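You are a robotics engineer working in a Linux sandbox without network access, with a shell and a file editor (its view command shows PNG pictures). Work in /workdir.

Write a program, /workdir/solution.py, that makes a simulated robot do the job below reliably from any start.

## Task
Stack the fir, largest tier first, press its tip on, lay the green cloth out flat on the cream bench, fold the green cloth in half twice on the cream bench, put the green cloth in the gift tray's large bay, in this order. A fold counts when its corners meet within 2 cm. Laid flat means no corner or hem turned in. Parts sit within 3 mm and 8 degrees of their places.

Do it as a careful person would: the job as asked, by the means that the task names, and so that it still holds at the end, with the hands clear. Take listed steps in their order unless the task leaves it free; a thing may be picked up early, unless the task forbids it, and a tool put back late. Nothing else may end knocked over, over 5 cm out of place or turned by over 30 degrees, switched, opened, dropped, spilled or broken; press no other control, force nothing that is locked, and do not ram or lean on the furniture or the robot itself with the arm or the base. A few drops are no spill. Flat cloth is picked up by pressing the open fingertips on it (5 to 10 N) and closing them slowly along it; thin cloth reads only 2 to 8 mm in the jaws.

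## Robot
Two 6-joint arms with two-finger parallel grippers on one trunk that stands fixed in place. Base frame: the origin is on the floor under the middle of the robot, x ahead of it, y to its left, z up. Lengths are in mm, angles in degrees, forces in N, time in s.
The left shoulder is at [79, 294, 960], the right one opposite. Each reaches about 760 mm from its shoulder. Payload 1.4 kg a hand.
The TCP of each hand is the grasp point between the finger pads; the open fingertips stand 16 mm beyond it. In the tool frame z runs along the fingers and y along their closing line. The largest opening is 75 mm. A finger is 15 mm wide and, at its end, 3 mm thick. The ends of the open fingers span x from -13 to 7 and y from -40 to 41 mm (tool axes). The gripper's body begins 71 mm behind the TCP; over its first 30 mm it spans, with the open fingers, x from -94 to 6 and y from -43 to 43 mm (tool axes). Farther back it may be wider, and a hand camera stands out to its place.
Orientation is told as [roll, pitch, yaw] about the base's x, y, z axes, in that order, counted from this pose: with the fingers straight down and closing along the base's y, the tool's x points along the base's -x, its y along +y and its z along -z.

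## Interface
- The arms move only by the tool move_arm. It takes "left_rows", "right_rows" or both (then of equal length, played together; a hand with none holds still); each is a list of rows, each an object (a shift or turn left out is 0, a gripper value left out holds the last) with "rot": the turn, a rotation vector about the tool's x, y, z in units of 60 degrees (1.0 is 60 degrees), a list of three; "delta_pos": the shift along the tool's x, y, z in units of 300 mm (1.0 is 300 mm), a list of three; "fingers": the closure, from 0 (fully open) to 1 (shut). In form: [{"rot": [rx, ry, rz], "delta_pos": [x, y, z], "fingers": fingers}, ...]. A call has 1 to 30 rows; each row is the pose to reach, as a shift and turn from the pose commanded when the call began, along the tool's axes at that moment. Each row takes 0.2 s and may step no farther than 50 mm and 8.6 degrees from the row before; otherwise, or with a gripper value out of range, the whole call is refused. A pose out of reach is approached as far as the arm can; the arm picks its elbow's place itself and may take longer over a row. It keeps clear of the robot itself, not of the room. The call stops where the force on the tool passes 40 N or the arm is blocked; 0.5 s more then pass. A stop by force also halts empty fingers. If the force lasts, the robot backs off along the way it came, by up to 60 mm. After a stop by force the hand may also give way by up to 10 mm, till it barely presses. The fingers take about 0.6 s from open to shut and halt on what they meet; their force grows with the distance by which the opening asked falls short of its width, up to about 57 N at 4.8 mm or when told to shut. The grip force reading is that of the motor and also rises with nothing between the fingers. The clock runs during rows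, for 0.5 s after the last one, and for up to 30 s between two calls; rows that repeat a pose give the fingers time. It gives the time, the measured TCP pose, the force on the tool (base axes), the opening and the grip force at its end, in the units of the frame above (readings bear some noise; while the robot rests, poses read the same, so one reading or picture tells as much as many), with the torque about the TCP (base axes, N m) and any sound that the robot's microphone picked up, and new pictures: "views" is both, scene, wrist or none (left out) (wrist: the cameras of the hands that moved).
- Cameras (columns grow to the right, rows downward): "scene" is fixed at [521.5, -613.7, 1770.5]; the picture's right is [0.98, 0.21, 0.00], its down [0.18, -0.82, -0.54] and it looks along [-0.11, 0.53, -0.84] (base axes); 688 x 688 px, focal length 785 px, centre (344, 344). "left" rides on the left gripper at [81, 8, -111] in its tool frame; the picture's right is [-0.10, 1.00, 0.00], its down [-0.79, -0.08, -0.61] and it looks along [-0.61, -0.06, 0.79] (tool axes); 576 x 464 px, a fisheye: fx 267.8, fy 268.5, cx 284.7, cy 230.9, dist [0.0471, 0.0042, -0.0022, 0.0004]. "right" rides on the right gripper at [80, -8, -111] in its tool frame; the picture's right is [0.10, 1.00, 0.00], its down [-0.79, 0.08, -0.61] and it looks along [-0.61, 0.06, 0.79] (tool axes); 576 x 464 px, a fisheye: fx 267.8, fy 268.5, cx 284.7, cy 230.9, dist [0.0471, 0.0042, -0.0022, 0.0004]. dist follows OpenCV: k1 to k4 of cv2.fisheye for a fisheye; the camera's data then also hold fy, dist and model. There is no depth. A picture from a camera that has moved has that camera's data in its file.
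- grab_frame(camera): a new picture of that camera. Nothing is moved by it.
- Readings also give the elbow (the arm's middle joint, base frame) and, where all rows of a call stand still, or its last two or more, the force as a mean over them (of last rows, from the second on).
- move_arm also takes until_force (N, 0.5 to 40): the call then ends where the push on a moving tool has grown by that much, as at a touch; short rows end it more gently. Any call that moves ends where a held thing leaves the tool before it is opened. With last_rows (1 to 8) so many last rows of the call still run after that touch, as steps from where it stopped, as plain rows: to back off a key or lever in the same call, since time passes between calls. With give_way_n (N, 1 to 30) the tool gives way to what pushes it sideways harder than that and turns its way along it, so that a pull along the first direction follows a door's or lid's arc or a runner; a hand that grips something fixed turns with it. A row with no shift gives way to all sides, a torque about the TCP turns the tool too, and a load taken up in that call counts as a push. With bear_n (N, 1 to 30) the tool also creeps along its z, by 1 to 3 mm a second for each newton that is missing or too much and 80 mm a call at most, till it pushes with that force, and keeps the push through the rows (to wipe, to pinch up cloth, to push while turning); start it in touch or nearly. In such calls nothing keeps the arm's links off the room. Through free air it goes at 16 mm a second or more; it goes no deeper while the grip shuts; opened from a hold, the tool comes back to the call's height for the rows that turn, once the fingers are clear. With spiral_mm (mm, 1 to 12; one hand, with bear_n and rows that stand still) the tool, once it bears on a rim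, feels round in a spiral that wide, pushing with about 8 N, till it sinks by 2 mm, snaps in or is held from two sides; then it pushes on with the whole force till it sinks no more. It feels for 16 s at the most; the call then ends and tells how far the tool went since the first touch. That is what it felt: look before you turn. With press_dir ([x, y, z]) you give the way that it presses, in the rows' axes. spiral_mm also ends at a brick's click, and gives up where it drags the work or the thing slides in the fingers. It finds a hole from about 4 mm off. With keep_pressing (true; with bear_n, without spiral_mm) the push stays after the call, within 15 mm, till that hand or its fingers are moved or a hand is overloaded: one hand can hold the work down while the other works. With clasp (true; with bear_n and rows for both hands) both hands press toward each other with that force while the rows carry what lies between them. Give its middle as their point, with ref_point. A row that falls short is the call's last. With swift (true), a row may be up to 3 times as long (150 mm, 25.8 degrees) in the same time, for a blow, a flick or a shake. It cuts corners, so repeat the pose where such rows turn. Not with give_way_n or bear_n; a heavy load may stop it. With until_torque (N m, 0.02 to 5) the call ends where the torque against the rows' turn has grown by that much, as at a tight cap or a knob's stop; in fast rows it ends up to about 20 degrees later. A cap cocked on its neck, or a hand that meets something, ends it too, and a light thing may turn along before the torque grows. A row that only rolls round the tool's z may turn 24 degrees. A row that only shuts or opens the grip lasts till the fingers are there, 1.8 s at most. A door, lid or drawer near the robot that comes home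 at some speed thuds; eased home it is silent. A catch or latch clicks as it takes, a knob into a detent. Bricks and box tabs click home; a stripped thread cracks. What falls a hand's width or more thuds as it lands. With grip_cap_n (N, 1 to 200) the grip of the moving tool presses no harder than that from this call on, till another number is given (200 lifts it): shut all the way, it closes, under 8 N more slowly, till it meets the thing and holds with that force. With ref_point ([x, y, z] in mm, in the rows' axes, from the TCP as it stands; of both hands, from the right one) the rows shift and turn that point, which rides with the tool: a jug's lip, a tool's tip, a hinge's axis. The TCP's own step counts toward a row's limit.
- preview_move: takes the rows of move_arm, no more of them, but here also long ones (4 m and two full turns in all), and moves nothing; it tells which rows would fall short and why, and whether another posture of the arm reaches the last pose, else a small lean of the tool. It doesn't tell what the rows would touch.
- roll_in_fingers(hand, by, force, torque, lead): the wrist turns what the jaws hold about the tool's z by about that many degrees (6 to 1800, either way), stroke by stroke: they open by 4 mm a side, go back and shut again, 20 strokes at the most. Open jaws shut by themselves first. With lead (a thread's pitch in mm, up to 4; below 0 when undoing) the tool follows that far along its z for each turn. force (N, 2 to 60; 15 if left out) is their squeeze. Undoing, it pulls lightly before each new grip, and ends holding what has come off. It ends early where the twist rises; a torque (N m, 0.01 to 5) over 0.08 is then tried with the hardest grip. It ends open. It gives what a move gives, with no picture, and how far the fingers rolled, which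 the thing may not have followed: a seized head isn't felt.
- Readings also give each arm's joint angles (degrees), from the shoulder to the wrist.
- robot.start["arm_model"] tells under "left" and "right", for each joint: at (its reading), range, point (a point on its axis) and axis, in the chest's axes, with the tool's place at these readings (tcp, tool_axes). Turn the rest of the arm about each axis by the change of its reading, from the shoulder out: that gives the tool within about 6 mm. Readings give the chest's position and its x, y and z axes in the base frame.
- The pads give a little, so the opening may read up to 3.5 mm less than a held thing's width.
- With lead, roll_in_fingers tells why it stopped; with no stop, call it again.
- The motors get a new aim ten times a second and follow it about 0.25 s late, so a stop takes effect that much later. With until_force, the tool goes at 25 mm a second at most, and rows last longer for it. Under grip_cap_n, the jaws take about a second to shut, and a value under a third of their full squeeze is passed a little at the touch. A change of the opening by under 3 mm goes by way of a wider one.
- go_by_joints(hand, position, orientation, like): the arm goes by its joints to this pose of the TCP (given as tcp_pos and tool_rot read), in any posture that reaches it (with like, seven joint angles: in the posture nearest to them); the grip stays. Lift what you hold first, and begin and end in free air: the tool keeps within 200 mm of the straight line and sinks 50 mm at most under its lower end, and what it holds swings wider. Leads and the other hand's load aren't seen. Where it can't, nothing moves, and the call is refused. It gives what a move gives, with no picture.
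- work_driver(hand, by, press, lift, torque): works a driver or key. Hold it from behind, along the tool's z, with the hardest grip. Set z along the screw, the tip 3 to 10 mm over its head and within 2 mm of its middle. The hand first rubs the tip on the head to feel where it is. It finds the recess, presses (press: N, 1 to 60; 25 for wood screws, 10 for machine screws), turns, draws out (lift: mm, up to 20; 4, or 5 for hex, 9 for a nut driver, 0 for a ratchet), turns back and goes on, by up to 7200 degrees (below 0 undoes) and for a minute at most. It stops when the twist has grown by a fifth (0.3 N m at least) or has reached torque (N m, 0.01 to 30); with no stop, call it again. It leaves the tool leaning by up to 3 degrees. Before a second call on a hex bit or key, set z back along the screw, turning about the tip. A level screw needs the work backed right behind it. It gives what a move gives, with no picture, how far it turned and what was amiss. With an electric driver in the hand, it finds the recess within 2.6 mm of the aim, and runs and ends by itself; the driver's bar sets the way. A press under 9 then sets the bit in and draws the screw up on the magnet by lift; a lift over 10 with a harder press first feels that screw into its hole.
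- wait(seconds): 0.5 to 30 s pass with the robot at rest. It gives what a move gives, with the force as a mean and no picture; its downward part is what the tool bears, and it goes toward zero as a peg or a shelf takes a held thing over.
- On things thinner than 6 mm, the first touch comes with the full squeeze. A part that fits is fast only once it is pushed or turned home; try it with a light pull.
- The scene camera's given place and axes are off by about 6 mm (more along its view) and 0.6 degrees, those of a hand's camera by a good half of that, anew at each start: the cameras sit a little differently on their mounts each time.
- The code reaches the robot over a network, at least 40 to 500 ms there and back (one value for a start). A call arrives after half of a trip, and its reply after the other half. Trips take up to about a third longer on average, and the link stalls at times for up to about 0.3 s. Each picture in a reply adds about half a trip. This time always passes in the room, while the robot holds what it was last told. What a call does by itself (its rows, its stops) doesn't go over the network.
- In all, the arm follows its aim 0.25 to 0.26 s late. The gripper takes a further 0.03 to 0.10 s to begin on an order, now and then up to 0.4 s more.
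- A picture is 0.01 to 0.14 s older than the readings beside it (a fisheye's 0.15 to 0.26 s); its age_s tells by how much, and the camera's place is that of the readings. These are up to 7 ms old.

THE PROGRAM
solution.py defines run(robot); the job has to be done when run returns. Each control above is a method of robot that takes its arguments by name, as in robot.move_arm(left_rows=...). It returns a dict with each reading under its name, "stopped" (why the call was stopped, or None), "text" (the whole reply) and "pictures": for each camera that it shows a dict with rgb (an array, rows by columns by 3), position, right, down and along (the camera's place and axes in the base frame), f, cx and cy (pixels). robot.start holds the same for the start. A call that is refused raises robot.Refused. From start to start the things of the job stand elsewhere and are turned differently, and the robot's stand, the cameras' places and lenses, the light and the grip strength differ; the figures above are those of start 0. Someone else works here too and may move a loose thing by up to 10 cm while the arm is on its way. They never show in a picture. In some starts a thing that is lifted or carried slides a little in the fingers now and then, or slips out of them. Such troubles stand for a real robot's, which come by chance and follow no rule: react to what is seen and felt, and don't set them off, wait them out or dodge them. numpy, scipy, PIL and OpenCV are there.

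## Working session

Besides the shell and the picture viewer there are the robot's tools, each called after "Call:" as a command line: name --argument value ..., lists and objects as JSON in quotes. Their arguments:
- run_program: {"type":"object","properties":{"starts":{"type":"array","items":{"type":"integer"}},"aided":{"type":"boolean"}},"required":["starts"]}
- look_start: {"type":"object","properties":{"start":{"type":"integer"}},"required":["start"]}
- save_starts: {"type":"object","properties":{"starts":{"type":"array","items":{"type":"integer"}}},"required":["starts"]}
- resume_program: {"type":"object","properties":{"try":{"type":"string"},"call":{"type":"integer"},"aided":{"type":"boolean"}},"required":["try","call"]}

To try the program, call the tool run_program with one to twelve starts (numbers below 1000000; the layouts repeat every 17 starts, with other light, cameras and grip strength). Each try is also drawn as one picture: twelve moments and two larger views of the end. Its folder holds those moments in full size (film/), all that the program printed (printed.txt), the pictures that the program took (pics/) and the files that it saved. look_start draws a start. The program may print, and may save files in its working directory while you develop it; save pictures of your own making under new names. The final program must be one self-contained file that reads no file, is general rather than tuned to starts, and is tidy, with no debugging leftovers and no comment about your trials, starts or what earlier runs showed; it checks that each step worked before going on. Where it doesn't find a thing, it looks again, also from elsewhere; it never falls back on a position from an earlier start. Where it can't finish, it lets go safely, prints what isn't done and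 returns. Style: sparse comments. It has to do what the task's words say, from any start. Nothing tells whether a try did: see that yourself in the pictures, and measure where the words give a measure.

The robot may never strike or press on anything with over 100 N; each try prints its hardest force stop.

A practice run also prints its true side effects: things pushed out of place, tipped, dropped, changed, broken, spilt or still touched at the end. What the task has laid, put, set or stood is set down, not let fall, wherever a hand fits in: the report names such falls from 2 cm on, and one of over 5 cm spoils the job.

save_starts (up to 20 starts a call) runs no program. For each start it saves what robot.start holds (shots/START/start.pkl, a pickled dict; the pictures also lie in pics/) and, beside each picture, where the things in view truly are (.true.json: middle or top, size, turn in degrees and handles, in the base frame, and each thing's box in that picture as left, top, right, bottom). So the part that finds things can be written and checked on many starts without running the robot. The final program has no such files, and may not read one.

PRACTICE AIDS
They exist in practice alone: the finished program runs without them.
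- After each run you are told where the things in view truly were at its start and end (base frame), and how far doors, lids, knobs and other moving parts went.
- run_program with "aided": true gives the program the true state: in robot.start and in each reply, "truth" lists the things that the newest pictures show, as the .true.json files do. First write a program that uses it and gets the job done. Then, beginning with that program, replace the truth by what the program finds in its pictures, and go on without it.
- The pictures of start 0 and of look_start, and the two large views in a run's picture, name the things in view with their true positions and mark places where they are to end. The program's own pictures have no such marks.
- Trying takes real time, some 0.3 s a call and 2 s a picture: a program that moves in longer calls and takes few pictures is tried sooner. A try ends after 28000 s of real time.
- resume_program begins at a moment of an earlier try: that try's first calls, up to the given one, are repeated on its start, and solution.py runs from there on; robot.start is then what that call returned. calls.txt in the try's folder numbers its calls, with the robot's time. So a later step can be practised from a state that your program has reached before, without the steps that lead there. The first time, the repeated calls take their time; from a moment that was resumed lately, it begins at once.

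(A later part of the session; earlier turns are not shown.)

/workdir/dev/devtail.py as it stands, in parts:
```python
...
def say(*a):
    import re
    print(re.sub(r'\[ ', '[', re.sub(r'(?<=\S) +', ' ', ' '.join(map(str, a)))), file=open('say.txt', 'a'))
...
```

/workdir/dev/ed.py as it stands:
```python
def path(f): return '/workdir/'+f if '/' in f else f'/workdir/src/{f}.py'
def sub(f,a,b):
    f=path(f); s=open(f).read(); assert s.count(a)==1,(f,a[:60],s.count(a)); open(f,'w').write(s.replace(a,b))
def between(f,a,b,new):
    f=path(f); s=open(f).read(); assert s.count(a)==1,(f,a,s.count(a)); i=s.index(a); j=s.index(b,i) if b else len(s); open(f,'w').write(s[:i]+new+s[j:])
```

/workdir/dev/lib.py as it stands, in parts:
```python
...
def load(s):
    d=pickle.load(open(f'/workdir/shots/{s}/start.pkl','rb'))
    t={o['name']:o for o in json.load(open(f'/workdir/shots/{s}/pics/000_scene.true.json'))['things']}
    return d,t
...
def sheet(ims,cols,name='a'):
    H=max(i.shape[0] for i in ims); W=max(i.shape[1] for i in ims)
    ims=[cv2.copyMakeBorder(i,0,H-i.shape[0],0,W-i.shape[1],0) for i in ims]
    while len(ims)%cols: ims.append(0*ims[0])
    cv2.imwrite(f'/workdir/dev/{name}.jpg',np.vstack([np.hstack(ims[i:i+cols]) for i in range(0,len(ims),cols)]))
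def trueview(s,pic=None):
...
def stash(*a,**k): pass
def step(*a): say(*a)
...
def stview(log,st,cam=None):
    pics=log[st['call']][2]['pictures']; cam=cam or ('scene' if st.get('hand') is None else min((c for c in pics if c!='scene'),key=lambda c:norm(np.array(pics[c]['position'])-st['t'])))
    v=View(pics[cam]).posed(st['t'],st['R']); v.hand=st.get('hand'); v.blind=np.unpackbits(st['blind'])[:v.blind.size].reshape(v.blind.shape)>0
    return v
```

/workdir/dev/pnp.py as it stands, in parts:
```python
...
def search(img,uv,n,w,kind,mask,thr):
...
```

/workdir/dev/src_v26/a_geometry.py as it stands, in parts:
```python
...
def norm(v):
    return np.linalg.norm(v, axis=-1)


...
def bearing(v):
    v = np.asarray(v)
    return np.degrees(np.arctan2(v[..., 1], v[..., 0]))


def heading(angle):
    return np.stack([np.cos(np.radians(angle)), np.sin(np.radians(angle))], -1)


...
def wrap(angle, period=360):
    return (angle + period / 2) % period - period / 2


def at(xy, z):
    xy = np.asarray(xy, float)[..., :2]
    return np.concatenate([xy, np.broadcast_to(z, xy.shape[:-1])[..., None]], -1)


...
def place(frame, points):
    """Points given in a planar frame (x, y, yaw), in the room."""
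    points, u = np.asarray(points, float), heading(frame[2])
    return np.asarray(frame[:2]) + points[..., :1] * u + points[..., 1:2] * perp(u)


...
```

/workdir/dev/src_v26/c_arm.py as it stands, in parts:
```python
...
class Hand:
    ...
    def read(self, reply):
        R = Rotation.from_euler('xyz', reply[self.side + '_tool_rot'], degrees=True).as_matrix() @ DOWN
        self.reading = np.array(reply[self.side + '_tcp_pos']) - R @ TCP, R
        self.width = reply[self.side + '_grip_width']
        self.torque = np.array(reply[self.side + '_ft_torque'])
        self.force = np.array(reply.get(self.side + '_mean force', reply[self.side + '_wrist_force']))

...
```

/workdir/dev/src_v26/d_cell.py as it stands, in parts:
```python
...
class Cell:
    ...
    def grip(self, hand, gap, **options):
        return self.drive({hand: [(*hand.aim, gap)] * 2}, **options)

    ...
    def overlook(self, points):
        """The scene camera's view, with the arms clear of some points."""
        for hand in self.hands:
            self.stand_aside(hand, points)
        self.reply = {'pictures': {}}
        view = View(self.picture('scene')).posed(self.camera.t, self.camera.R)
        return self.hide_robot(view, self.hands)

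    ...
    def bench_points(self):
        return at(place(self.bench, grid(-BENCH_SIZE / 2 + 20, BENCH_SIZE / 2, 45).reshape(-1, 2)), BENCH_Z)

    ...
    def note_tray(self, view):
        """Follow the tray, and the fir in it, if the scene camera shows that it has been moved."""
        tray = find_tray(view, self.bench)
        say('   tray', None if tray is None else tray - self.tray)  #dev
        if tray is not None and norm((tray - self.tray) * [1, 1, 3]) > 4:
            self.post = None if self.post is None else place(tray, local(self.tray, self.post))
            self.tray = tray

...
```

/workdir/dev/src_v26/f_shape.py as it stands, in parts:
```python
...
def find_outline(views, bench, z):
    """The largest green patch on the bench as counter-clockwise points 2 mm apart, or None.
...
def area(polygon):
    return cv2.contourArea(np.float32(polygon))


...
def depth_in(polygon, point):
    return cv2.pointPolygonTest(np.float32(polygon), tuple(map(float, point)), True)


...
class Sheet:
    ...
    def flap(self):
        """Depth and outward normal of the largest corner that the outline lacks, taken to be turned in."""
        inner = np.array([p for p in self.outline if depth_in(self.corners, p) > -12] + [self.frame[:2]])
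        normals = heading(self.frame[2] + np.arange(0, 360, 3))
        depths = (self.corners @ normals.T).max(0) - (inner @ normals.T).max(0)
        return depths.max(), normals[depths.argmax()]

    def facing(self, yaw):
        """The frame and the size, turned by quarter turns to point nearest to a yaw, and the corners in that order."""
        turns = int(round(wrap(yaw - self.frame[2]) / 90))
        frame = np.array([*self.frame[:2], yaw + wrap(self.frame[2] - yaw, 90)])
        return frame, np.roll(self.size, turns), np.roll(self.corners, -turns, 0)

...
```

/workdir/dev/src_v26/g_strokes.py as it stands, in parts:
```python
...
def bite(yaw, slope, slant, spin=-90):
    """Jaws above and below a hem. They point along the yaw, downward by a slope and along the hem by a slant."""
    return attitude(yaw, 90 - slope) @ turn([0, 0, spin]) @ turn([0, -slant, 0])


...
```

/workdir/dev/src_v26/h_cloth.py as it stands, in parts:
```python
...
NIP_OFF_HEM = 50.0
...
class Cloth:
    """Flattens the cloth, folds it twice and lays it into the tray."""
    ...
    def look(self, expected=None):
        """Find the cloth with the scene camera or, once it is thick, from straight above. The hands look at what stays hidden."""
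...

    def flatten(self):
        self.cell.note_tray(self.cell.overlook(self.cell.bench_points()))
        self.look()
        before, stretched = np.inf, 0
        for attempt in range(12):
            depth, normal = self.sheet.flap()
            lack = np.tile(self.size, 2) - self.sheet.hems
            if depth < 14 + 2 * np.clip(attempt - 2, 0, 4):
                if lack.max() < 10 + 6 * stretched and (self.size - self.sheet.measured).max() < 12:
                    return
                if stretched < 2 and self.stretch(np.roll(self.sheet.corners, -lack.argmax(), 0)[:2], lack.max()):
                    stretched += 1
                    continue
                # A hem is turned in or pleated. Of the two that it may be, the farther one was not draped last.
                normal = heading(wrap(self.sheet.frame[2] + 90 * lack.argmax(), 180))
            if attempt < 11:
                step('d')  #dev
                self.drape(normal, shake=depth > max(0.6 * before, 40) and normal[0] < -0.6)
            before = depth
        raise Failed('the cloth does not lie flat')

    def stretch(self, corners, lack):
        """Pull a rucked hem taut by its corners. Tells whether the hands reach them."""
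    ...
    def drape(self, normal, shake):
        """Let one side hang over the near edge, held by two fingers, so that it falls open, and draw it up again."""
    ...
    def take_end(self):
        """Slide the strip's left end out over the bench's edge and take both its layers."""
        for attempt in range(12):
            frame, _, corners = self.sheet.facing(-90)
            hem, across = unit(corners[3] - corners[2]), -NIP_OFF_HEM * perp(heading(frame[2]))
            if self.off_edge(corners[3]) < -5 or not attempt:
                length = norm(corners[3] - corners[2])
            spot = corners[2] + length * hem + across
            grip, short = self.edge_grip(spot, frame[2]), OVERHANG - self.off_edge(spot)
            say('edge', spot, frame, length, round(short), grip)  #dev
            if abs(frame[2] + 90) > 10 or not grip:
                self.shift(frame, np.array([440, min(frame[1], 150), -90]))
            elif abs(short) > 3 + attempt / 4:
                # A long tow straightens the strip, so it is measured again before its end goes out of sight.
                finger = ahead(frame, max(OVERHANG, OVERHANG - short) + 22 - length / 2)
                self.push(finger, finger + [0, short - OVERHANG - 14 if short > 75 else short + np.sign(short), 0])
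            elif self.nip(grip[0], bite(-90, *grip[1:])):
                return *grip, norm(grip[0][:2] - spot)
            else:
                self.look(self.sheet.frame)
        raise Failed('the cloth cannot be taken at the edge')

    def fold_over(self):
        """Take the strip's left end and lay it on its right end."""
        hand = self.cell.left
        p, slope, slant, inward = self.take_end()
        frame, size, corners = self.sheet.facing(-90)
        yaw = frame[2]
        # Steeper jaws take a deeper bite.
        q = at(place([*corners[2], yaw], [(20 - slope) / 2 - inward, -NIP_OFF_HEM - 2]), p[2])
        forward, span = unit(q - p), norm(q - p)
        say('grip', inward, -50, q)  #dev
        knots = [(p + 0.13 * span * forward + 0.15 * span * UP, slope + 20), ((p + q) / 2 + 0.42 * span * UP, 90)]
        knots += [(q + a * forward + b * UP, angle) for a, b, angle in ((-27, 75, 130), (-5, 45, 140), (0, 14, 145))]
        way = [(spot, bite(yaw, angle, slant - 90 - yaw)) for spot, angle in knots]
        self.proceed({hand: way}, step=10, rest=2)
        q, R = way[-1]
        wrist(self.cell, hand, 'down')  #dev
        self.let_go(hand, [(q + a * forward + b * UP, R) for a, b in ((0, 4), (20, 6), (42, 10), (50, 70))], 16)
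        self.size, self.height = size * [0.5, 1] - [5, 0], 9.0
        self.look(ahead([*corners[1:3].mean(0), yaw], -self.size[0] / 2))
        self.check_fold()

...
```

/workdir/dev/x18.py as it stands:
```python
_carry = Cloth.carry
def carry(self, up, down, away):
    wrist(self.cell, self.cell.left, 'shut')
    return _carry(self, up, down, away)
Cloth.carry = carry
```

```bash
cd /workdir; cat > /tmp/e.py <<'EOF'
import sys; sys.path.insert(0,'/workdir/dev')
from ed import *
sub('h_cloth','''        """Slide the strip's left end out over the bench's edge and take both its layers."""
''','''        """Slide the strip's left end out over the bench's edge and take both its layers.

        Returns the grip, how far it lies from the end, and how far the open corner juts out.
        """
''')
sub('h_cloth',"                length = norm(corners[3] - corners[2])\n","                length, jut = norm(corners[3] - corners[2]), np.clip((corners[3] - corners[0]) @ hem - 4, 0, 20)\n")
sub('h_cloth',"return *grip, norm(grip[0][:2] - spot)","return *grip, norm(grip[0][:2] - spot), jut")
sub('h_cloth',"p, slope, slant, inward = self.take_end()","p, slope, slant, inward, jut = self.take_end()")
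sub('h_cloth','''        # Steeper jaws take a deeper bite.
        q = at(place([*corners[2], yaw], [(20 - slope) / 2 - inward, -NIP_OFF_HEM - 2]), p[2])
''','''        # Steeper jaws take a deeper bite. A pointed corner droops from the grip and swings forward as it lands.
        q = at(place([*corners[2], yaw], [(22 - slope) / 2 - inward - 0.7 * jut, 0.5 * jut - NIP_OFF_HEM - 4]), p[2])
        say('NOTE', 'jut%d' % jut)  #dev
''')
EOF
python /tmp/e.py; cat > dev/x20.py <<'EOF'
_fold = Cloth.fold_hanging
def fold_hanging(self):
    # turn the flat cloth half round, to try the other end
    for _ in range(2):
        step('d'); self.drape(heading(90), False)
    self.flatten()
    step('f')
    return _fold(self)
Cloth.fold_hanging = fold_hanging
EOF
cp -r src dev/src_v27; dev/build.sh dev/xlib.py dev/x18.py dev/x20.py
```

```text
2444 solution.py
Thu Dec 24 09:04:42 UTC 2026
```

Call:
run_program --starts '[256,257,258,259,260,261,262,263]' --aided true

```text
start 256: the program ran to its end; ended at 897 s after 327 calls; force stops 0; side effects: none; picture: runs/070_start256/film.png
truly, at the start (base frame, mm): largest fir tier middle [375.0, -70.0, 748.0], turned -91.0 degrees; large fir tier middle [572.0, -104.0, 748.0], turned 12.0 degrees; middle fir tier middle [238.0, -157.0, 748.0], turned -81.0 degrees; small fir tier middle [218.0, -70.0, 748.0], turned -119.0 degrees; smallest fir tier middle [432.0, -144.0, 748.0], turned -145.0 degrees; fir tip middle [357.0, -156.0, 755.0], turned 7.0 degrees; green cloth middle [472.0, 143.0, 742.0], its own corners [[288.0, 251.0, 741.0], [550.0, 129.0, 742.0], [672.0, 55.0, 741.0], [516.0, 178.0, 741.0]], 65% lying open; cream bench top [457.0, -45.0, 740.0], turned -90.0 degrees; gift tray's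 large bay top [432.0, -340.0, 745.0], turned -90.0 degrees; fir tree foot middle [267.0, -290.0, 809.0], turned -90.0 degrees; gift tray middle [382.0, -340.0, 755.0], turned -90.0 degrees
truly, at the end (base frame, mm): largest fir tier middle [268.0, -292.0, 787.0], turned -138.0 degrees; large fir tier middle [267.0, -292.0, 804.0], turned -69.0 degrees; middle fir tier middle [267.0, -292.0, 821.0], turned -90.0 degrees; small fir tier middle [267.0, -292.0, 838.0], turned -96.0 degrees; smallest fir tier middle [267.0, -292.0, 855.0], turned -177.0 degrees; fir tip middle [267.0, -291.0, 879.0], turned -19.0 degrees; green cloth middle [439.0, -346.0, 748.0], its own corners [[370.0, -248.0, 747.0], [369.0, -252.0, 748.0], [374.0, -258.0, 746.0], [371.0, -259.0, 746.0]], 28% lying open; cream bench top [457.0, -45.0, 740.0], turned -90.0 degrees; gift tray's large bay top [432.0, -340.0, 745.0], turned -90.0 degrees; fir tree foot middle [267.0, -291.0, 809.0], turned -90.0 degrees; gift tray middle [382.0, -340.0, 755.0], turned -90.0 degrees

start 257: the program ran to its end; ended at 723 s after 338 calls; force stops 0; side effects: none; picture: runs/070_start257/film.png
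truly, at the start (base frame, mm): largest fir tier middle [478.0, -87.0, 748.0], turned 127.0 degrees; large fir tier middle [691.0, -71.0, 748.0], turned -129.0 degrees; middle fir tier middle [393.0, -137.0, 748.0], turned 168.0 degrees; small fir tier middle [556.0, -177.0, 748.0], turned -100.0 degrees; smallest fir tier middle [566.0, -78.0, 748.0], turned 65.0 degrees; fir tip middle [331.0, -121.0, 755.0], turned -26.0 degrees; green cloth middle [519.0, 178.0, 742.0], its own corners [[338.0, 290.0, 741.0], [597.0, 162.0, 742.0], [717.0, 88.0, 741.0], [563.0, 213.0, 741.0]], 65% lying open; cream bench top [557.0, -45.0, 740.0], turned -90.0 degrees; gift tray's large bay top [532.0, -340.0, 745.0], turned -90.0 degrees; fir tree foot middle [367.0, -290.0, 809.0], turned -90.0 degrees; gift tray middle [482.0, -340.0, 755.0], turned -90.0 degrees
truly, at the end (base frame, mm): largest fir tier middle [367.0, -291.0, 787.0], turned 87.0 degrees; large fir tier middle [367.0, -291.0, 804.0], turned 176.0 degrees; middle fir tier middle [366.0, -291.0, 821.0], turned -117.0 degrees; small fir tier middle [366.0, -291.0, 838.0], turned -153.0 degrees; smallest fir tier middle [366.0, -291.0, 855.0], turned 1.0 degrees; fir tip middle [367.0, -291.0, 880.0], turned -40.0 degrees; green cloth middle [540.0, -322.0, 749.0], its own corners [[479.0, -231.0, 762.0], [469.0, -247.0, 749.0], [485.0, -229.0, 766.0], [482.0, -229.0, 767.0]], 28% lying open; cream bench top [557.0, -45.0, 740.0], turned -90.0 degrees; gift tray's large bay top [532.0, -340.0, 745.0], turned -90.0 degrees; fir tree foot middle [367.0, -291.0, 809.0], turned -90.0 degrees; gift tray middle [482.0, -340.0, 755.0], turned -90.0 degrees

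start 258: the program ran to its end; ended at 900 s after 349 calls; force stops 0; side effects: none; picture: runs/070_start258/film.png
truly, at the start (base frame, mm): largest fir tier middle [432.0, -137.0, 748.0], turned -89.0 degrees; large fir tier middle [564.0, -148.0, 748.0], turned -126.0 degrees; middle fir tier middle [327.0, -132.0, 748.0], turned 52.0 degrees; small fir tier middle [583.0, -225.0, 748.0], turned -55.0 degrees; smallest fir tier middle [685.0, -131.0, 748.0], turned 111.0 degrees; fir tip middle [463.0, -201.0, 755.0], turned -3.0 degrees; green cloth middle [538.0, 130.0, 742.0], its own corners [[334.0, 189.0, 741.0], [617.0, 135.0, 742.0], [753.0, 97.0, 741.0], [573.0, 173.0, 741.0]], 65% lying open; cream bench top [557.0, -95.0, 740.0], turned -90.0 degrees; gift tray's large bay top [532.0, -390.0, 745.0], turned -90.0 degrees; fir tree foot middle [367.0, -340.0, 809.0], turned -90.0 degrees; gift tray middle [482.0, -390.0, 755.0], turned -90.0 degrees
truly, at the end (base frame, mm): largest fir tier middle [368.0, -341.0, 787.0], turned -121.0 degrees; large fir tier middle [368.0, -341.0, 804.0], turned 168.0 degrees; middle fir tier middle [368.0, -341.0, 821.0], turned 32.0 degrees; small fir tier middle [368.0, -341.0, 838.0], turned -111.0 degrees; smallest fir tier middle [368.0, -341.0, 855.0], turned 47.0 degrees; fir tip middle [368.0, -341.0, 880.0], turned -24.0 degrees; green cloth middle [532.0, -379.0, 750.0], its own corners [[469.0, -289.0, 750.0], [466.0, -300.0, 750.0], [476.0, -279.0, 754.0], [475.0, -279.0, 756.0]], 26% lying open; cream bench top [557.0, -95.0, 740.0], turned -90.0 degrees; gift tray's large bay top [532.0, -390.0, 745.0], turned -90.0 degrees; fir tree foot middle [368.0, -341.0,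 809.0], turned -90.0 degrees; gift tray middle [482.0, -390.0, 755.0], turned -90.0 degrees

start 259: the program ran to its end; ended at 822 s after 336 calls; force stops 0; side effects: none; picture: runs/070_start259/film.png
truly, at the start (base frame, mm): largest fir tier middle [334.0, -164.0, 748.0], turned -70.0 degrees; large fir tier middle [597.0, -58.0, 748.0], turned 154.0 degrees; middle fir tier middle [245.0, -145.0, 748.0], turned 63.0 degrees; small fir tier middle [486.0, -80.0, 748.0], turned 93.0 degrees; smallest fir tier middle [414.0, -61.0, 748.0], turned -105.0 degrees; fir tip middle [256.0, -76.0, 755.0], turned 159.0 degrees; green cloth middle [432.0, 202.0, 742.0], its own corners [[277.0, 347.0, 741.0], [506.0, 171.0, 742.0], [609.0, 76.0, 741.0], [483.0, 227.0, 741.0]], 65% lying open; cream bench top [457.0, -45.0, 740.0], turned -90.0 degrees; gift tray's large bay top [432.0, -340.0, 745.0], turned -90.0 degrees; fir tree foot middle [267.0, -290.0, 809.0], turned -90.0 degrees; gift tray middle [382.0, -340.0, 755.0], turned -90.0 degrees
truly, at the end (base frame, mm): largest fir tier middle [266.0, -290.0, 787.0], turned -104.0 degrees; large fir tier middle [266.0, -291.0, 804.0], turned 97.0 degrees; middle fir tier middle [266.0, -291.0, 821.0], turned 44.0 degrees; small fir tier middle [266.0, -291.0, 838.0], turned 19.0 degrees; smallest fir tier middle [266.0, -291.0, 855.0], turned -169.0 degrees; fir tip middle [266.0, -291.0, 879.0], turned 121.0 degrees; green cloth middle [437.0, -338.0, 749.0], its own corners [[366.0, -243.0, 746.0], [364.0, -258.0, 749.0], [360.0, -255.0, 746.0], [357.0, -259.0, 747.0]], 27% lying open; cream bench top [457.0, -45.0, 740.0], turned -90.0 degrees; gift tray's large bay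 top [432.0, -340.0, 745.0], turned -90.0 degrees; fir tree foot middle [266.0, -291.0, 809.0], turned -90.0 degrees; gift tray middle [382.0, -340.0, 755.0], turned -90.0 degrees

start 260: the program ran to its end; ended at 722 s after 323 calls; force stops 0; side effects: none; picture: runs/070_start260/film.png
truly, at the start (base frame, mm): largest fir tier middle [279.0, -166.0, 748.0], turned -103.0 degrees; large fir tier middle [584.0, -195.0, 748.0], turned -146.0 degrees; middle fir tier middle [373.0, -122.0, 748.0], turned 84.0 degrees; small fir tier middle [365.0, -205.0, 748.0], turned 163.0 degrees; smallest fir tier middle [511.0, -167.0, 748.0], turned 164.0 degrees; fir tip middle [296.0, -99.0, 755.0], turned 82.0 degrees; green cloth middle [413.0, 158.0, 742.0], its own corners [[284.0, 326.0, 741.0], [481.0, 115.0, 742.0], [568.0, 4.0, 741.0], [464.0, 179.0, 741.0]], 64% lying open; cream bench top [457.0, -95.0, 740.0], turned -90.0 degrees; gift tray's large bay top [432.0, -390.0, 745.0], turned -90.0 degrees; fir tree foot middle [267.0, -340.0, 809.0], turned -90.0 degrees; gift tray middle [382.0, -390.0, 755.0], turned -90.0 degrees
truly, at the end (base frame, mm): largest fir tier middle [267.0, -342.0, 787.0], turned -148.0 degrees; large fir tier middle [267.0, -341.0, 804.0], turned 130.0 degrees; middle fir tier middle [267.0, -341.0, 821.0], turned 41.0 degrees; small fir tier middle [267.0, -341.0, 838.0], turned 134.0 degrees; smallest fir tier middle [266.0, -341.0, 855.0], turned 94.0 degrees; fir tip middle [267.0, -341.0, 879.0], turned 26.0 degrees; green cloth middle [440.0, -397.0, 749.0], its own corners [[376.0, -298.0, 746.0], [374.0, -303.0, 747.0], [378.0, -308.0, 746.0], [376.0, -309.0, 746.0]], 26% lying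 open; cream bench top [457.0, -95.0, 740.0], turned -90.0 degrees; gift tray's large bay top [432.0, -390.0, 745.0], turned -90.0 degrees; fir tree foot middle [267.0, -341.0, 809.0], turned -89.0 degrees; gift tray middle [382.0, -390.0, 755.0], turned -90.0 degrees

start 261: the program ran to its end; ended at 956 s after 398 calls; force stops 0; side effects: none; picture: runs/070_start261/film.png
truly, at the start (base frame, mm): largest fir tier middle [322.0, -98.0, 748.0], turned 154.0 degrees; large fir tier middle [421.0, -122.0, 748.0], turned -50.0 degrees; middle fir tier middle [262.0, -177.0, 748.0], turned -172.0 degrees; small fir tier middle [394.0, -227.0, 748.0], turned 60.0 degrees; smallest fir tier middle [479.0, -220.0, 748.0], turned 55.0 degrees; fir tip middle [537.0, -111.0, 755.0], turned -38.0 degrees; green cloth middle [386.0, 126.0, 742.0], its own corners [[197.0, 222.0, 741.0], [466.0, 116.0, 742.0], [591.0, 53.0, 741.0], [427.0, 164.0, 741.0]], 65% lying open; cream bench top [457.0, -95.0, 740.0], turned -90.0 degrees; gift tray's large bay top [432.0, -390.0, 745.0], turned -90.0 degrees; fir tree foot middle [267.0, -340.0, 809.0], turned -90.0 degrees; gift tray middle [382.0, -390.0, 755.0], turned -90.0 degrees
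truly, at the end (base frame, mm): largest fir tier middle [261.0, -346.0, 787.0], turned 107.0 degrees; large fir tier middle [262.0, -346.0, 804.0], turned -109.0 degrees; middle fir tier middle [261.0, -345.0, 821.0], turned 141.0 degrees; small fir tier middle [261.0, -346.0, 838.0], turned 34.0 degrees; smallest fir tier middle [261.0, -346.0, 855.0], turned -12.0 degrees; fir tip middle [261.0, -346.0, 879.0], turned -124.0 degrees; green cloth middle [440.0, -390.0, 751.0], its own corners [[379.0, -290.0, 749.0], [383.0, -329.0, 749.0], [370.0, -290.0, 746.0], [367.0, -293.0, 746.0]], 28% lying open; cream bench top [457.0, -95.0, 740.0], turned -90.0 degrees; gift tray's large bay top [431.0, -390.0, 745.0], turned -90.0 degrees; gift tray middle [381.0, -390.0, 755.0], turned -90.0 degrees; fir tree foot middle [261.0, -346.0, 809.0], turned -92.0 degrees

start 262: the program ran to its end; ended at 1197 s after 492 calls; force stops 0; side effects: none; picture: runs/070_start262/film.png
truly, at the start (base frame, mm): largest fir tier middle [641.0, -30.0, 748.0], turned -56.0 degrees; large fir tier middle [544.0, 17.0, 748.0], turned 99.0 degrees; middle fir tier middle [354.0, -75.0, 748.0], turned 154.0 degrees; small fir tier middle [446.0, 55.0, 748.0], turned 50.0 degrees; smallest fir tier middle [513.0, -57.0, 748.0], turned 66.0 degrees; fir tip middle [325.0, 54.0, 755.0], turned -18.0 degrees; green cloth middle [519.0, 316.0, 742.0], its own corners [[353.0, 448.0, 741.0], [595.0, 290.0, 742.0], [705.0, 203.0, 741.0], [567.0, 345.0, 741.0]], 65% lying open; cream bench top [557.0, 55.0, 740.0], turned -90.0 degrees; gift tray's large bay top [532.0, -240.0, 745.0], turned -90.0 degrees; fir tree foot middle [367.0, -190.0, 809.0],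 turned -90.0 degrees; gift tray middle [482.0, -240.0, 755.0], turned -90.0 degrees
truly, at the end (base frame, mm): largest fir tier middle [367.0, -194.0, 787.0], turned -145.0 degrees; large fir tier middle [368.0, -194.0, 804.0], turned 75.0 degrees; middle fir tier middle [367.0, -194.0, 821.0], turned 146.0 degrees; small fir tier middle [367.0, -194.0, 838.0], turned -3.0 degrees; smallest fir tier middle [367.0, -194.0, 855.0], turned 16.0 degrees; fir tip middle [367.0, -195.0, 880.0], turned -69.0 degrees; green cloth middle [535.0, -236.0, 748.0], its own corners [[471.0, -141.0, 746.0], [470.0, -143.0, 747.0], [469.0, -146.0, 749.0], [468.0, -148.0, 750.0]], 27% lying open; cream bench top [557.0, 55.0, 740.0], turned -90.0 degrees; gift tray's large bay top [532.0, -240.0, 745.0], turned -90.0 degrees; fir tree foot middle [367.0, -195.0, 809.0], turned -89.0 degrees; gift tray middle [482.0, -240.0, 755.0], turned -90.0 degrees

start 263: the program ran to its end; ended at 713 s after 317 calls; force stops 0; side effects: none; picture: runs/070_start263/film.png
truly, at the start (base frame, mm): largest fir tier middle [301.0, -116.0, 748.0], turned -109.0 degrees; large fir tier middle [508.0, -49.0, 748.0], turned 95.0 degrees; middle fir tier middle [414.0, -72.0, 748.0], turned 128.0 degrees; small fir tier middle [339.0, 7.0, 748.0], turned 163.0 degrees; smallest fir tier middle [234.0, -13.0, 748.0], turned -100.0 degrees; fir tip middle [421.0, -3.0, 755.0], turned -134.0 degrees; green cloth middle [438.0, 216.0, 742.0], its own corners [[271.0, 347.0, 741.0], [514.0, 191.0, 742.0], [626.0, 105.0, 741.0], [486.0, 245.0, 741.0]], 65% lying open; cream bench top [457.0, 5.0, 740.0], turned -90.0 degrees; gift tray's large bay top [432.0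, -290.0, 745.0], turned -90.0 degrees; fir tree foot middle [267.0, -240.0, 809.0], turned -90.0 degrees; gift tray middle [382.0, -290.0, 755.0], turned -90.0 degrees
truly, at the end (base frame, mm): largest fir tier middle [267.0, -242.0, 787.0], turned -121.0 degrees; large fir tier middle [267.0, -242.0, 804.0], turned -120.0 degrees; middle fir tier middle [267.0, -242.0, 821.0], turned 107.0 degrees; small fir tier middle [267.0, -242.0, 838.0], turned 107.0 degrees; smallest fir tier middle [267.0, -242.0, 855.0], turned -54.0 degrees; fir tip middle [267.0, -241.0, 879.0], turned 161.0 degrees; green cloth middle [443.0, -280.0, 748.0], its own corners [[378.0, -192.0, 748.0], [373.0, -204.0, 748.0], [386.0, -179.0, 760.0], [384.0, -179.0, 761.0]], 29% lying open; cream bench top [457.0, 5.0, 740.0], turned -90.0 degrees; gift tray's large bay top [432.0, -290.0, 745.0], turned -90.0 degrees; fir tree foot middle [267.0, -241.0, 809.0], turned -90.0 degrees; gift tray middle [382.0, -290.0, 755.0], turned -90.0 degrees
```

```bash
cd /workdir; python dev/rep.py 70 330; python dev/an39.py 70
```

```text
256 |b [0.65] |d S [0.66] [0.95] |d S [0.87] [1.0 z4] |f |d S [0.79] [1.0 z5] |d S [0.96 z15] [1.0 z5] |f w2.0/1.7 [3,4] chk+0+4,4 |g [3,4] w2.1 jut8 <12> chk+0+0,7 |p <12> <11> w3.5 <11> chk+4+0,4
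257 |b miss [0.65] |d S [0.66] [0.95] |d S [0.88] [1.0 z12] |f |d S [0.85] [1.0 z13] |d S [0.96 z14] [1.0 z8] |f w1.9/1.6 [5,2] chk+1+5,12 |g [5,3] w1.9 jut12 <11> chk+3-2,3 |p <11> <13> w1.3 <23> chk+6+3,6
258 |b RESCUE [0.65] |d S [0.65] [0.96 z12] |d S [0.89] [1.0 z10] |f |d S [0.83] [1.0 z9] |d S [0.96 z17] [1.0 z6] |f w1.8/1.8 [7,4] chk-2+2,5 |g [6,4] w2.1 jut10 <9> chk+2+3,3 |p <9> <10> w0.0 <10> w0.0 <9> w1.8 <23> chk+4-5,8
259 |b [0.65] |d S [0.65] [0.94] |d S [0.93] [1.0 z15] |f |d S [0.81] [1.0 z8] |d S [0.92] [1.0 z8] |f w2.0/1.8 [7,6] chk+0+6,3 |g [8,6] [6,6] w2.2 jut9 <16> chk+1+0,6 |p <16> <15> w2.2 <18> chk+5-3,7
260 |b [0.64] |d [0.93] |d S [0.87] [1.0 z6] |f |d S [0.79] [1.0 z8] |d S [0.94] [1.0 z13] |f w1.7/1.7 [5,3] chk-1+3,4 |g [5,3] [6,4] w2.0 jut10 <12> chk+0-1,2 |p <11> w2.6 <11> chk+0+1,8
261 |b miss miss miss miss [0.65] |d S [0.65] [0.96 z13] |d S [0.92] [1.0 z4] |f |d S [0.83] [0.99 z14] |d S [0.89] [1.0 z4] |f w1.9/1.9 [5,6] chk+0+5,9 |g [3,6] w1.9 jut12 <8> chk+4+0,4 |p <9> <8> w0.0 <8> w0.0 <9> w0.0 <8> w0.0 <7> w0.0 <10> w2.2 <41> chk+8-6,6
262 |b SLIP RESCUE [0.65] |d S [0.64] S [0.65] [0.96 z14] |d S [0.83] [0.91] |d S [0.79] [1.0 z6] |f |d S [0.92] [1.0 z4] |d S [0.84] [0.96 z25] |d S [0.96 z19] [1.0 z12] |f w1.9/1.9 [2,0] chk-1+1,4 |g [2,1] [2,0] w2.2 jut0 <6> chk+4+1,6 |p <7> <8> w1.9 <8> chk+0-1,10
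263 |b [0.65] |d S [0.65] [0.94] |d S [0.88] [1.0 z4] |f |d S [1.0 z8] [1.0 z4] |d S [0.89] [1.0 z6] |f w1.8/1.8 [6,4] chk+0+3,4 |g [7,5] [5,6] w2.0 jut14 <12> chk+5+1,3 |p <13> w2.0 <27> chk+11+0,5
run start class slope slant length short yaw | fold2 along across | turned | final | max2 maxf
3.0 20.0 7 [ 45.  383.5  -0.4   0.    2.1   0.6  -3.    3.6  -5.6   1.8  11.3  22.2] [ 0.   1.8  1.4  1.3  4.5  2.4 10.7  5.3 11.8  7.8  2.5  9.6]
12.0 26.0 1 [ 45.  384.2   2.   -3.   -1.    4.   -2.    5.   -5.    2.    5.8   7.6] [0. 0. 0. 0. 0. 0. 0. 0. 0. 0. 0. 0.]
[[ 70.  256.    3.   20.   45.  382.3   0.    0.4   8.   -1.    8.5   0.5   8.5   3.   11.7  11. ]
 [ 70.  257.    3.   20.   45.  386.5   1.   -0.6  -1.5   1.  -10.    9.  -10.    9.   11.2  23.4]
 [ 70.  258.    3.   20.   45.  382.    1.    0.4  -0.5   4.  -15.5   8.  -15.5   8.    8.6  23.3]
 [ 70.  259.    3.   20.   45.  383.7  -2.    0.6   5.5  -4.    6.5  -6.5   6.5  -6.5  15.8  18.4]
 [ 70.  260.    3.   20.   45.  380.9   0.    2.2   7.    0.    8.    2.    8.    2.   12.4  11. ]
 [ 70.  261.    3.   20.   45.  383.9   0.   -0.6   1.5   2.    0.    2.5 -18.  -12.5   7.6  41.1]
 [ 70.  263.    3.   20.   45.  385.   -3.   -2.2  -5.    2.  -18.5   9.5 -18.5   9.5  11.7  27.3]]
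```

```bash
cd /workdir; cat dev/devtail.py | head -70; cat > dev/an41.py <<'EOF'
import sys,re; sys.path.insert(0,'dev')
from lib import *
num=lambda s:[float(x) for x in re.findall(r'-?\d+\.?\d*',s)]
R=[]
for run in sys.argv[1:]:
  for d in sorted(glob.glob(f'/workdir/runs/{int(run):03d}_start*')):
    T=open(d+'/say.txt').read()
    if 'STEP g' not in T: continue
    bench=np.array(num(re.search(r'\nroom (.*)',T).group(1))[:3])
    S=pickle.load(open(d+'/stash.pkl','rb')); log=pickle.load(open(d+'/log.pkl','rb'))
    f=[i for i,s in enumerate(S) if s['tag']=='landed'][-1]
    for s in S[:f]:
        if s['tag']!='look' or 'corners' not in s: continue
        P=s['corners']
        if area(P)<0.95*374*298: continue
        v=stview(log,s); o=find_outline([v],bench,741.); c=s['polys'][0]
        k=cdist(P[:2].mean(0)[None],(c+np.roll(c,-1,0))/2).argmin()
        h=[]
        for j in (k,k+2):
            a,b=c[j%4],c[(j+1)%4]
            h.append(-np.mean([depth_in(o,p) for p in np.linspace(a,b,7)[2:5]]))
        R.append([int(run),int(d.split('start')[1]),bearing(P[:2].mean(0)-P[2:].mean(0)),*h,h[0]-h[1]])
R=np.array(R); print(len(R))
for y in (-90,0,90,180):
    m=np.abs(wrap(R[:,2]-y))<45
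    if m.any(): print(y,m.sum(),R[m,3:].mean(0),R[m,3:].std(0),np.sort(R[m,5])[:8])
EOF
timeout 550 python dev/an41.py 63 64 65 66 67 68 69 70
```

```text
import pickle, time, traceback
np.set_printoptions(precision=1, suppress=True, linewidth=250, legacy='1.25')
def say(*a):
    import re
    print(re.sub(r'\[ ', '[', re.sub(r'(?<=\S) +', ' ', ' '.join(map(str, a)))), file=open('say.txt', 'a'))
KNOWN = ('stopped', 'text', 'time_s', 'chest', 'truth', 'pictures', 'left_', 'right_', 'left joints', 'right joints')
def trace(cell, hand, n, options):
    r = cell.reply
    extra = {k: v for k, v in r.items() if not k.startswith(KNOWN)}
    say('  .', len(cell.robot.log) - 1, hand.side[0], 't', r['time_s'], 'n', n, hand.pose[0], 'e', hand.reading[0] - hand.aim[0], 'F', hand.force, 'w', hand.width, r['stopped'] or '', extra or '')
class Spy:
    def __init__(self, robot):
        self.robot, self.start, self.Refused = robot, robot.start, robot.Refused
        if 'scene' not in robot.start['pictures']: self.start = {**robot.start, **{k: v for k, v in robot.grab_frame(camera='scene').items() if k in ('pictures', 'truth')}}
        self.log = [('start', {}, robot.start)]; self.truth = {}; self.keep(self.start); self.stash = []
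    def keep(self, r):
        for o in r.get('truth') or []: self.truth[o['name']] = o
    def __getattr__(self, name):
        def call(**kw):
            r = getattr(self.robot, name)(**kw)
            self.log.append((name, kw, {**r, 'pictures': dict(r['pictures'])}))
            if r['pictures']: self.keep(r)
            return r
        return call
STEP = ['']
def step(name): STEP[0] = name; say('STEP', name)
def stash(cell, tag, view=None, **kw):
    cell.robot.stash.append(dict(tag=tag, step=STEP[0], call=len(cell.robot.log) - 1, bench=cell.bench, tray=cell.tray, **({} if view is None else dict(t=view.t, R=view.R, blind=np.packbits(view.blind), hand=getattr(view, 'hand', None))), **kw))
_run = globals().get('experiment') or run
def run(robot):
    spy = Spy(robot); t0 = time.process_time()
    try:
        _run(spy)
    except Exception:
        say(traceback.format_exc()); print(traceback.format_exc().strip().split("\n")[-1][-80:])
    finally:
        say('cpu', time.process_time() - t0)
        pickle.dump(spy.log, open('log.pkl', 'wb')); pickle.dump(spy.stash, open('stash.pkl', 'wb'))
124
-90 90 [ 8.1 -4.7 12.8] [1.6 1.6 2.5] [-4.9  8.5  9.5  9.7 10.  10.1 10.4 10.5]
0 13 [11.3 -6.8 18.1] [3.2 1.5 4. ] [13.3 14.  14.8 15.1 16.2 16.2 16.2 17. ]
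90 19 [ 7.7 -5.4 13.2] [1.9 2.5 2.1] [ 7.4  9.7 12.  12.  12.5 12.6 12.7 12.7]
180 2 [ 6.  -4.3 10.4] [3.1 0.2 3.3] [ 7.1 13.7]
```

```bash
cd /workdir; cat > /tmp/e.py <<'EOF'
import sys; sys.path.insert(0,'/workdir/dev')
from ed import *
sub('f_shape','''    def facing(self, yaw):
''','''    def hollow_end(self):
        """Points toward the short hem that is bowed inward more than the other, and is as long as they differ."""
        back, front = (np.mean([depth_in(self.outline, p) for p in np.linspace(*self.corners[ends], 7)[2:5]]) for ends in ([3, 0], [1, 2]))
        return (back - front) * heading(self.frame[2])

    def facing(self, yaw):
''')
between('h_cloth','    def flatten(self):\n','            if attempt < 11:','''    def flatten(self):
        """Lay the cloth flat with its straighter short hem on the left, where the second fold takes hold."""
        self.cell.note_tray(self.cell.overlook(self.cell.bench_points()))
        self.look()
        before, stretched = np.inf, 0
        for attempt in range(12):
            depth, normal = self.sheet.flap()
            lack = np.tile(self.size, 2) - self.sheet.hems
            if depth < 14 + 2 * np.clip(attempt - 2, 0, 4):
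                if lack.max() < 10 + 6 * stretched and (self.size - self.sheet.measured).max() < 12:
                    far, left = self.sheet.hollow_end()
                    say('NOTE', 'hol%d,%d' % (far, left))  #dev
                    if attempt > 7 or abs(far) < abs(left) and left < 6:
                        return
                    normal = heading(-90 if far > abs(left) else 90)
                elif stretched < 2 and self.stretch(np.roll(self.sheet.corners, -lack.argmax(), 0)[:2], lack.max()):
                    stretched += 1
                    continue
                else:
                    # A hem is turned in or pleated. Of the two that it may be, the farther one was not draped last.
                    normal = heading(wrap(self.sheet.frame[2] + 90 * lack.argmax(), 180))
''')
EOF
python /tmp/e.py; sed -n '/STEP p/,$p' runs/070_start261/say.txt | grep -v "glance\|lags\|shows\|hidden" | grep -A22 "^nose" | tail -60 | cut -c1-150; grep -n "held\|post top\|miss" runs/070_start261/say.txt | head -20; cd dev; python an33.py 70; python stage.py 70 300 6 p
```

```text
SHEET [409.9 60.8 88.2] [3] [188. 153. 187. 147.] area 0.977
TRUE [[341, 154, 741], [339, 147, 744], [346, 151, 741], [341, 147, 741]] 0.26 767.0
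NOTE bay565
nose [426.9 -33.4 88.2] 373.3717097667197 7.3416402501684175
  . 362 l t 847.5 n 19 [253.7 392.1 984.2] e [-1.2 1.2 -0.8] F [1.5 0.1 -0.2] w 74.9 
  . 363 r t 851.3 n 15 [428.6 -30.7 809. ] e [1.6 0.7 5.1] F [-0.6 0.3 0.7] w 54.7 
  . 364 r t 853.3 n 5 [427.1 -31.2 773.2] e [0.1 0.2 2.4] F [-0.4 -0.3 1.2] w 54.7 
  . 365 r t 855.0 n 5 [425.8 -33.3 762.5] e [-0.4 0.7 2.4] F [-2. -1.3 2.2] w 54.7 
  . 366 r t 856.3 n 3 [425.7 -33.3 762.5] e [-0.5 0.7 3.6] F [-1.8 -0.8 2.1] w 54.7 
  . 367 r t 857.6 n 3 [425.1 -32.2 762.1] e [-1.1 1.8 4. ] F [-2.8 -2.1 4.4] w 54.7 
  . 368 r t 862.0 n 18 [427.7 3. 764.5] e [-0.3 0.4 0.8] F [-0.5 -0.8 0.2] w 54.7 
  . 369 r t 865.5 n 14 [426.7 -13.5 745.6] e [-0.8 1.9 2.6] F [-0.1 0.2 1.3] w 0.0 
PINCH [0.0]
  . 371 r t 869.7 n 16 [427.9 -31. 802. ] e [0.9 0.4 0.3] F [0.3 0.8 -1.5] w 54.7 
  . 372 r t 873.1 n 13 [258.2 -390.3 983.6] e [3.3 0.5 -1.4] F [1.4 -0.3 0.6] w 54.7 
  . 373 l t 876.0 n 11 [389.7 145. 945.7] e [0.4 -1.1 -3.7] F [-1.1 -0.5 0.2] w 74.9 
SHEET [410.3 62.5 88.9] [26] [176. 151. 190. 148.] area 0.927
TRUE [[341, 157, 741], [339, 150, 744], [345, 154, 741], [340, 150, 741]] 0.27 771.0
  . 374 l t 878.3 n 5 [420.2 218.8 947.5] e [2. -1. -1.9] F [-2.6 0.1 -0.7] w 74.9 
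NOTE peer
SHEET [410.3 64.7 88.9] [3] [186. 152. 188. 147.] area 0.97
TRUE [[341, 157, 741], [339, 150, 744], [345, 154, 741], [340, 150, 741]] 0.27 771.0
NOTE bay569
nose [428.5 -29.2 88.9] 377.5940685385172 5.800942675118829
  . 375 l t 882.1 n 9 [256.6 392.4 983.4] e [1.7 1.6 -1.6] F [1.5 0.3 0.6] w 74.9 
  . 376 r t 885.8 n 15 [427.8 -29.5 801.4] e [-0.7 -5. 0.4] F [0.2 0.6 0.2] w 54.7 
  . 377 r t 887.8 n 5 [426.8 -26.1 768.3] e [-1.8 -1.6 0.3] F [-0.1 -0.4 0.8] w 54.7 
  . 378 r t 889.4 n 4 [427.8 -26.9 759.3] e [-0.9 -0.7 1.5] F [-2.7 -1.9 3.4] w 54.7 
  . 379 r t 893.7 n 18 [429.3 9.8 763.7] e [0.1 0.2 0.6] F [0. -0.7 0. ] w 54.7 
  . 380 r t 897.2 n 14 [428.5 -10.3 747. ] e [-0.3 0.9 2. ] F [0.9 0.6 0.6] w 0.0 
PINCH [0.0]
  . 382 r t 901.5 n 16 [427.2 -24.4 801.2] e [-1.3 0. 0.2] F [0.6 1.1 0.6] w 55.0 
  . 383 r t 905.0 n 13 [255.9 -390. 986.2] e [1.1 0.9 1.1] F [-0.1 0.1 0. ] w 55.0 
  . 384 l t 907.9 n 11 [390.2 149.6 948.5] e [1.3 -0.2 -0.9] F [-1.4 0.1 -0.7] w 74.9 
SHEET [410.8 60. 89.4] [21] [185. 151. 189. 143.] area 0.944
TRUE [[341, 155, 741], [339, 145, 744], [345, 152, 741], [340, 148, 741]] 0.26 766.0
  . 385 l t 914.6 n 26 [376.8 115.2 949.1] e [-2.1 0.8 -0.3] F [1. -1.3 0.3] w 74.9 
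NOTE peer
SHEET [411. 62. 89.3] [3] [194. 152. 188. 143.] area 0.975
TRUE [[341, 155, 741], [339, 145, 744], [345, 152, 741], [340, 148, 741]] 0.26 766.0
NOTE bay570
nose [429.9 -33.7 89.3] 373.10486789185313 4.3597918958883195
  . 386 l t 919.9 n 19 [254.6 391.8 984.1] e [-0.3 1. -0.9] F [1. 0.4 1.5] w 74.9 
  . 387 r t 923.6 n 15 [428. -26. 799.4] e [-1.9 0.6 1.3] F [-0.2 0.6 0.5] w 55.0 
  . 388 r t 925.6 n 5 [429.8 -27. 767.3] e [-0.1 -0.4 2.2] F [-0.2 -0.1 0.8] w 55.0 
  . 389 r t 927.1 n 4 [427.7 -28.7 758.1] e [-1.3 0.3 2.8] F [-1.2 -0.9 0.9] w 55.0 
  . 390 r t 928.5 n 3 [427.9 -28.8 756.4] e [-1.1 0.2 2. ] F [-1.9 -1.2 1.6] w 55.0 
  . 391 r t 929.8 n 3 [428. -28.9 756. ] e [-1.1 0.1 2.8] F [-2.7 -2.1 4.1] w 55.0 
  . 392 r t 934.1 n 18 [431.2 6.4 759.3] e [0.8 -0.9 1.3] F [-0.1 0.8 -0.9] w 55.0 
  . 393 r t 937.6 n 14 [431.7 -9.6 748.6] e [1.7 6.2 5.4] F [-2.2 -0.1 3.8] w 2.2 
PINCH [2.2]
  . 395 r t 944.9 n 45 [458.8 -357.2 791.2] e [0.4 2.3 0.7] F [-3. 2.1 0.5] w 1.9 
  . 396 r t 948.6 n 45 [459.1 -489.8 764.9] e [0.6 2.4 1.8] F [-2.3 1.8 0.6] w 1.9 
  . 397 r t 951.7 n 12 [434.7 -521. 840.2] e [0.2 1.2 0.1] F [-0.5 0.3 -1.2] w 24.2 
  . 398 r t 955.9 n 17 [412.3 -465.3 950. ] e [-0.3 -1.4 -0.3] F [0.7 -0.8 -0. ] w 74.9 
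SHEET [443.4 -399.7 88.1] [6] [207. 149. 188. 136.] area 0.986
TRUE [[382, -307, 749], [386, -346, 749], [373, -307, 746], [370, -310, 746]] 0.28 777.0
NOTE bay112
NOTE chk+8-6,6
cpu 69.66766501400001
33:   held [-6.7 -0. 2.4] [-0.2 0.2 0.6] 0.89
34:   post top [269. -356.4] from [269.2 -355.9] 0.3 1.0 -0.32
44:NOTE miss
48:   held [-6.7 -0. 2.4] [1.6 1.5 0.9] 0.92
49:   post top [268.5 -356.6] from [269. -356.4] 0.3 1.0 -0.1
73:   held [-5.9 -0. 2.7] [-1.2 1.2 -0.4] 1.0
74:   post top [268.6 -356.7] from [268.5 -356.6] 0.3 1.0 -0.35
82:NOTE miss
86:   held [-5.9 -0. 2.7] [-1.2 1.2 -0.4] 0.94
87:   post top [266.8 -356.8] from [268.6 -356.7] 0.3 1.0 -0.34
95:NOTE miss
99:   held [-5.9 -0. 2.7] [-1.2 1.2 -0.4] 0.97
100:   post top [265.2 -357.7] from [266.8 -356.8] 0.3 1.0 -0.27
108:NOTE miss
112:   held [-5.9 -0. 2.7] [-1.2 1.3 -0.4] 0.97
113:   post top [264.2 -358.7] from [265.2 -357.7] 0.3 1.0 -0.48
144:   held [-4.2 -0. 3.4] [0.9 1. 0.4] 1.0
145:   post top [263.5 -360.7] from [264.2 -358.7] 0.3 1.0 -0.2
171:   held [-3.4 -0. 3.7] [1. 0.9 0.2] 0.97
172:   post top [263.9 -360.5] from [263.5 -360.7] 0.3 1.0 -0.16
070_start256 [[0.0, 0.3, 0.0], [0.8, -0.1, 0.0], [0.1, -0.4, 0.0], [0.4, 0.1, 0.0], [0.9, 0.7, 0.0], [0.3, -0.1, 0.0]]
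070_start257 [[-0.3, 0.3, 0.0], [-0.5, -0.2, 1.0], [-1.3, -0.1, 0.0], [-0.3, 0.3, 0.0], [-0.8, 0.4, 0.0], [-0.2, -0.2, 0.0], [0.1, 0.8, 0.0]]
070_start258 [[-0.2, 0.5, 0.0], [-0.3, 0.7, 0.0], [-0.4, -0.6, 0.0], [0.3, 0.1, 0.0], [0.0, 0.1, 0.0], [0.3, 0.2, 0.0]]
070_start259 [[-0.3, 0.6, 0.0], [-0.5, -0.1, 0.0], [0.1, 0.6, 0.0], [0.4, 0.4, 0.0], [-0.1, 0.2, 0.0], [0.0, 0.5, 0.0]]
070_start260 [[-0.1, 0.3, 0.0], [0.7, 1.1, 0.0], [-0.1, 0.5, 0.0], [-0.6, -0.3, 0.0], [1.0, 0.9, 0.0], [-0.3, 0.3, 0.0]]
070_start261 [[0.7, -0.3, 1.0], [0.2, 0.5, 0.0], [0.8, 1.5, 1.0], [1.3, -0.4, 1.0], [2.0, 0.9, 1.0], [-0.5, 1.7, 0.0], [-0.6, 0.4, 0.0], [0.2, -0.8, 0.0], [0.1, 0.1, 0.0], [1.1, 0.1, 0.0]]
070_start262 [[-0.5, -0.4, 0.0], [-0.2, -0.1, 0.0], [-0.7, -0.1, 0.0], [-0.0, 0.2, 0.0], [0.3, -0.2, 0.0], [-0.7, -0.4, 0.0]]
070_start263 [[0.3, 0.5, 0.0], [0.8, 0.7, 0.0], [0.2, 0.8, 0.0], [-0.2, -0.0, 0.0], [-0.3, -0.3, 0.0], [-0.6, 0.6, 0.0]]
70 53 [0.05, 0.24, 0.09, 2.34] [0.6, 0.5, 0.29, 1.7] [[-0.03, 0.26, 0.11], [0.26, 0.45, 0.33], [-0.21, 0.18, 0.0], [-0.05, 0.01, 0.0], [0.21, 0.16, 0.0], [0.04, 0.24, 0.0]]
```

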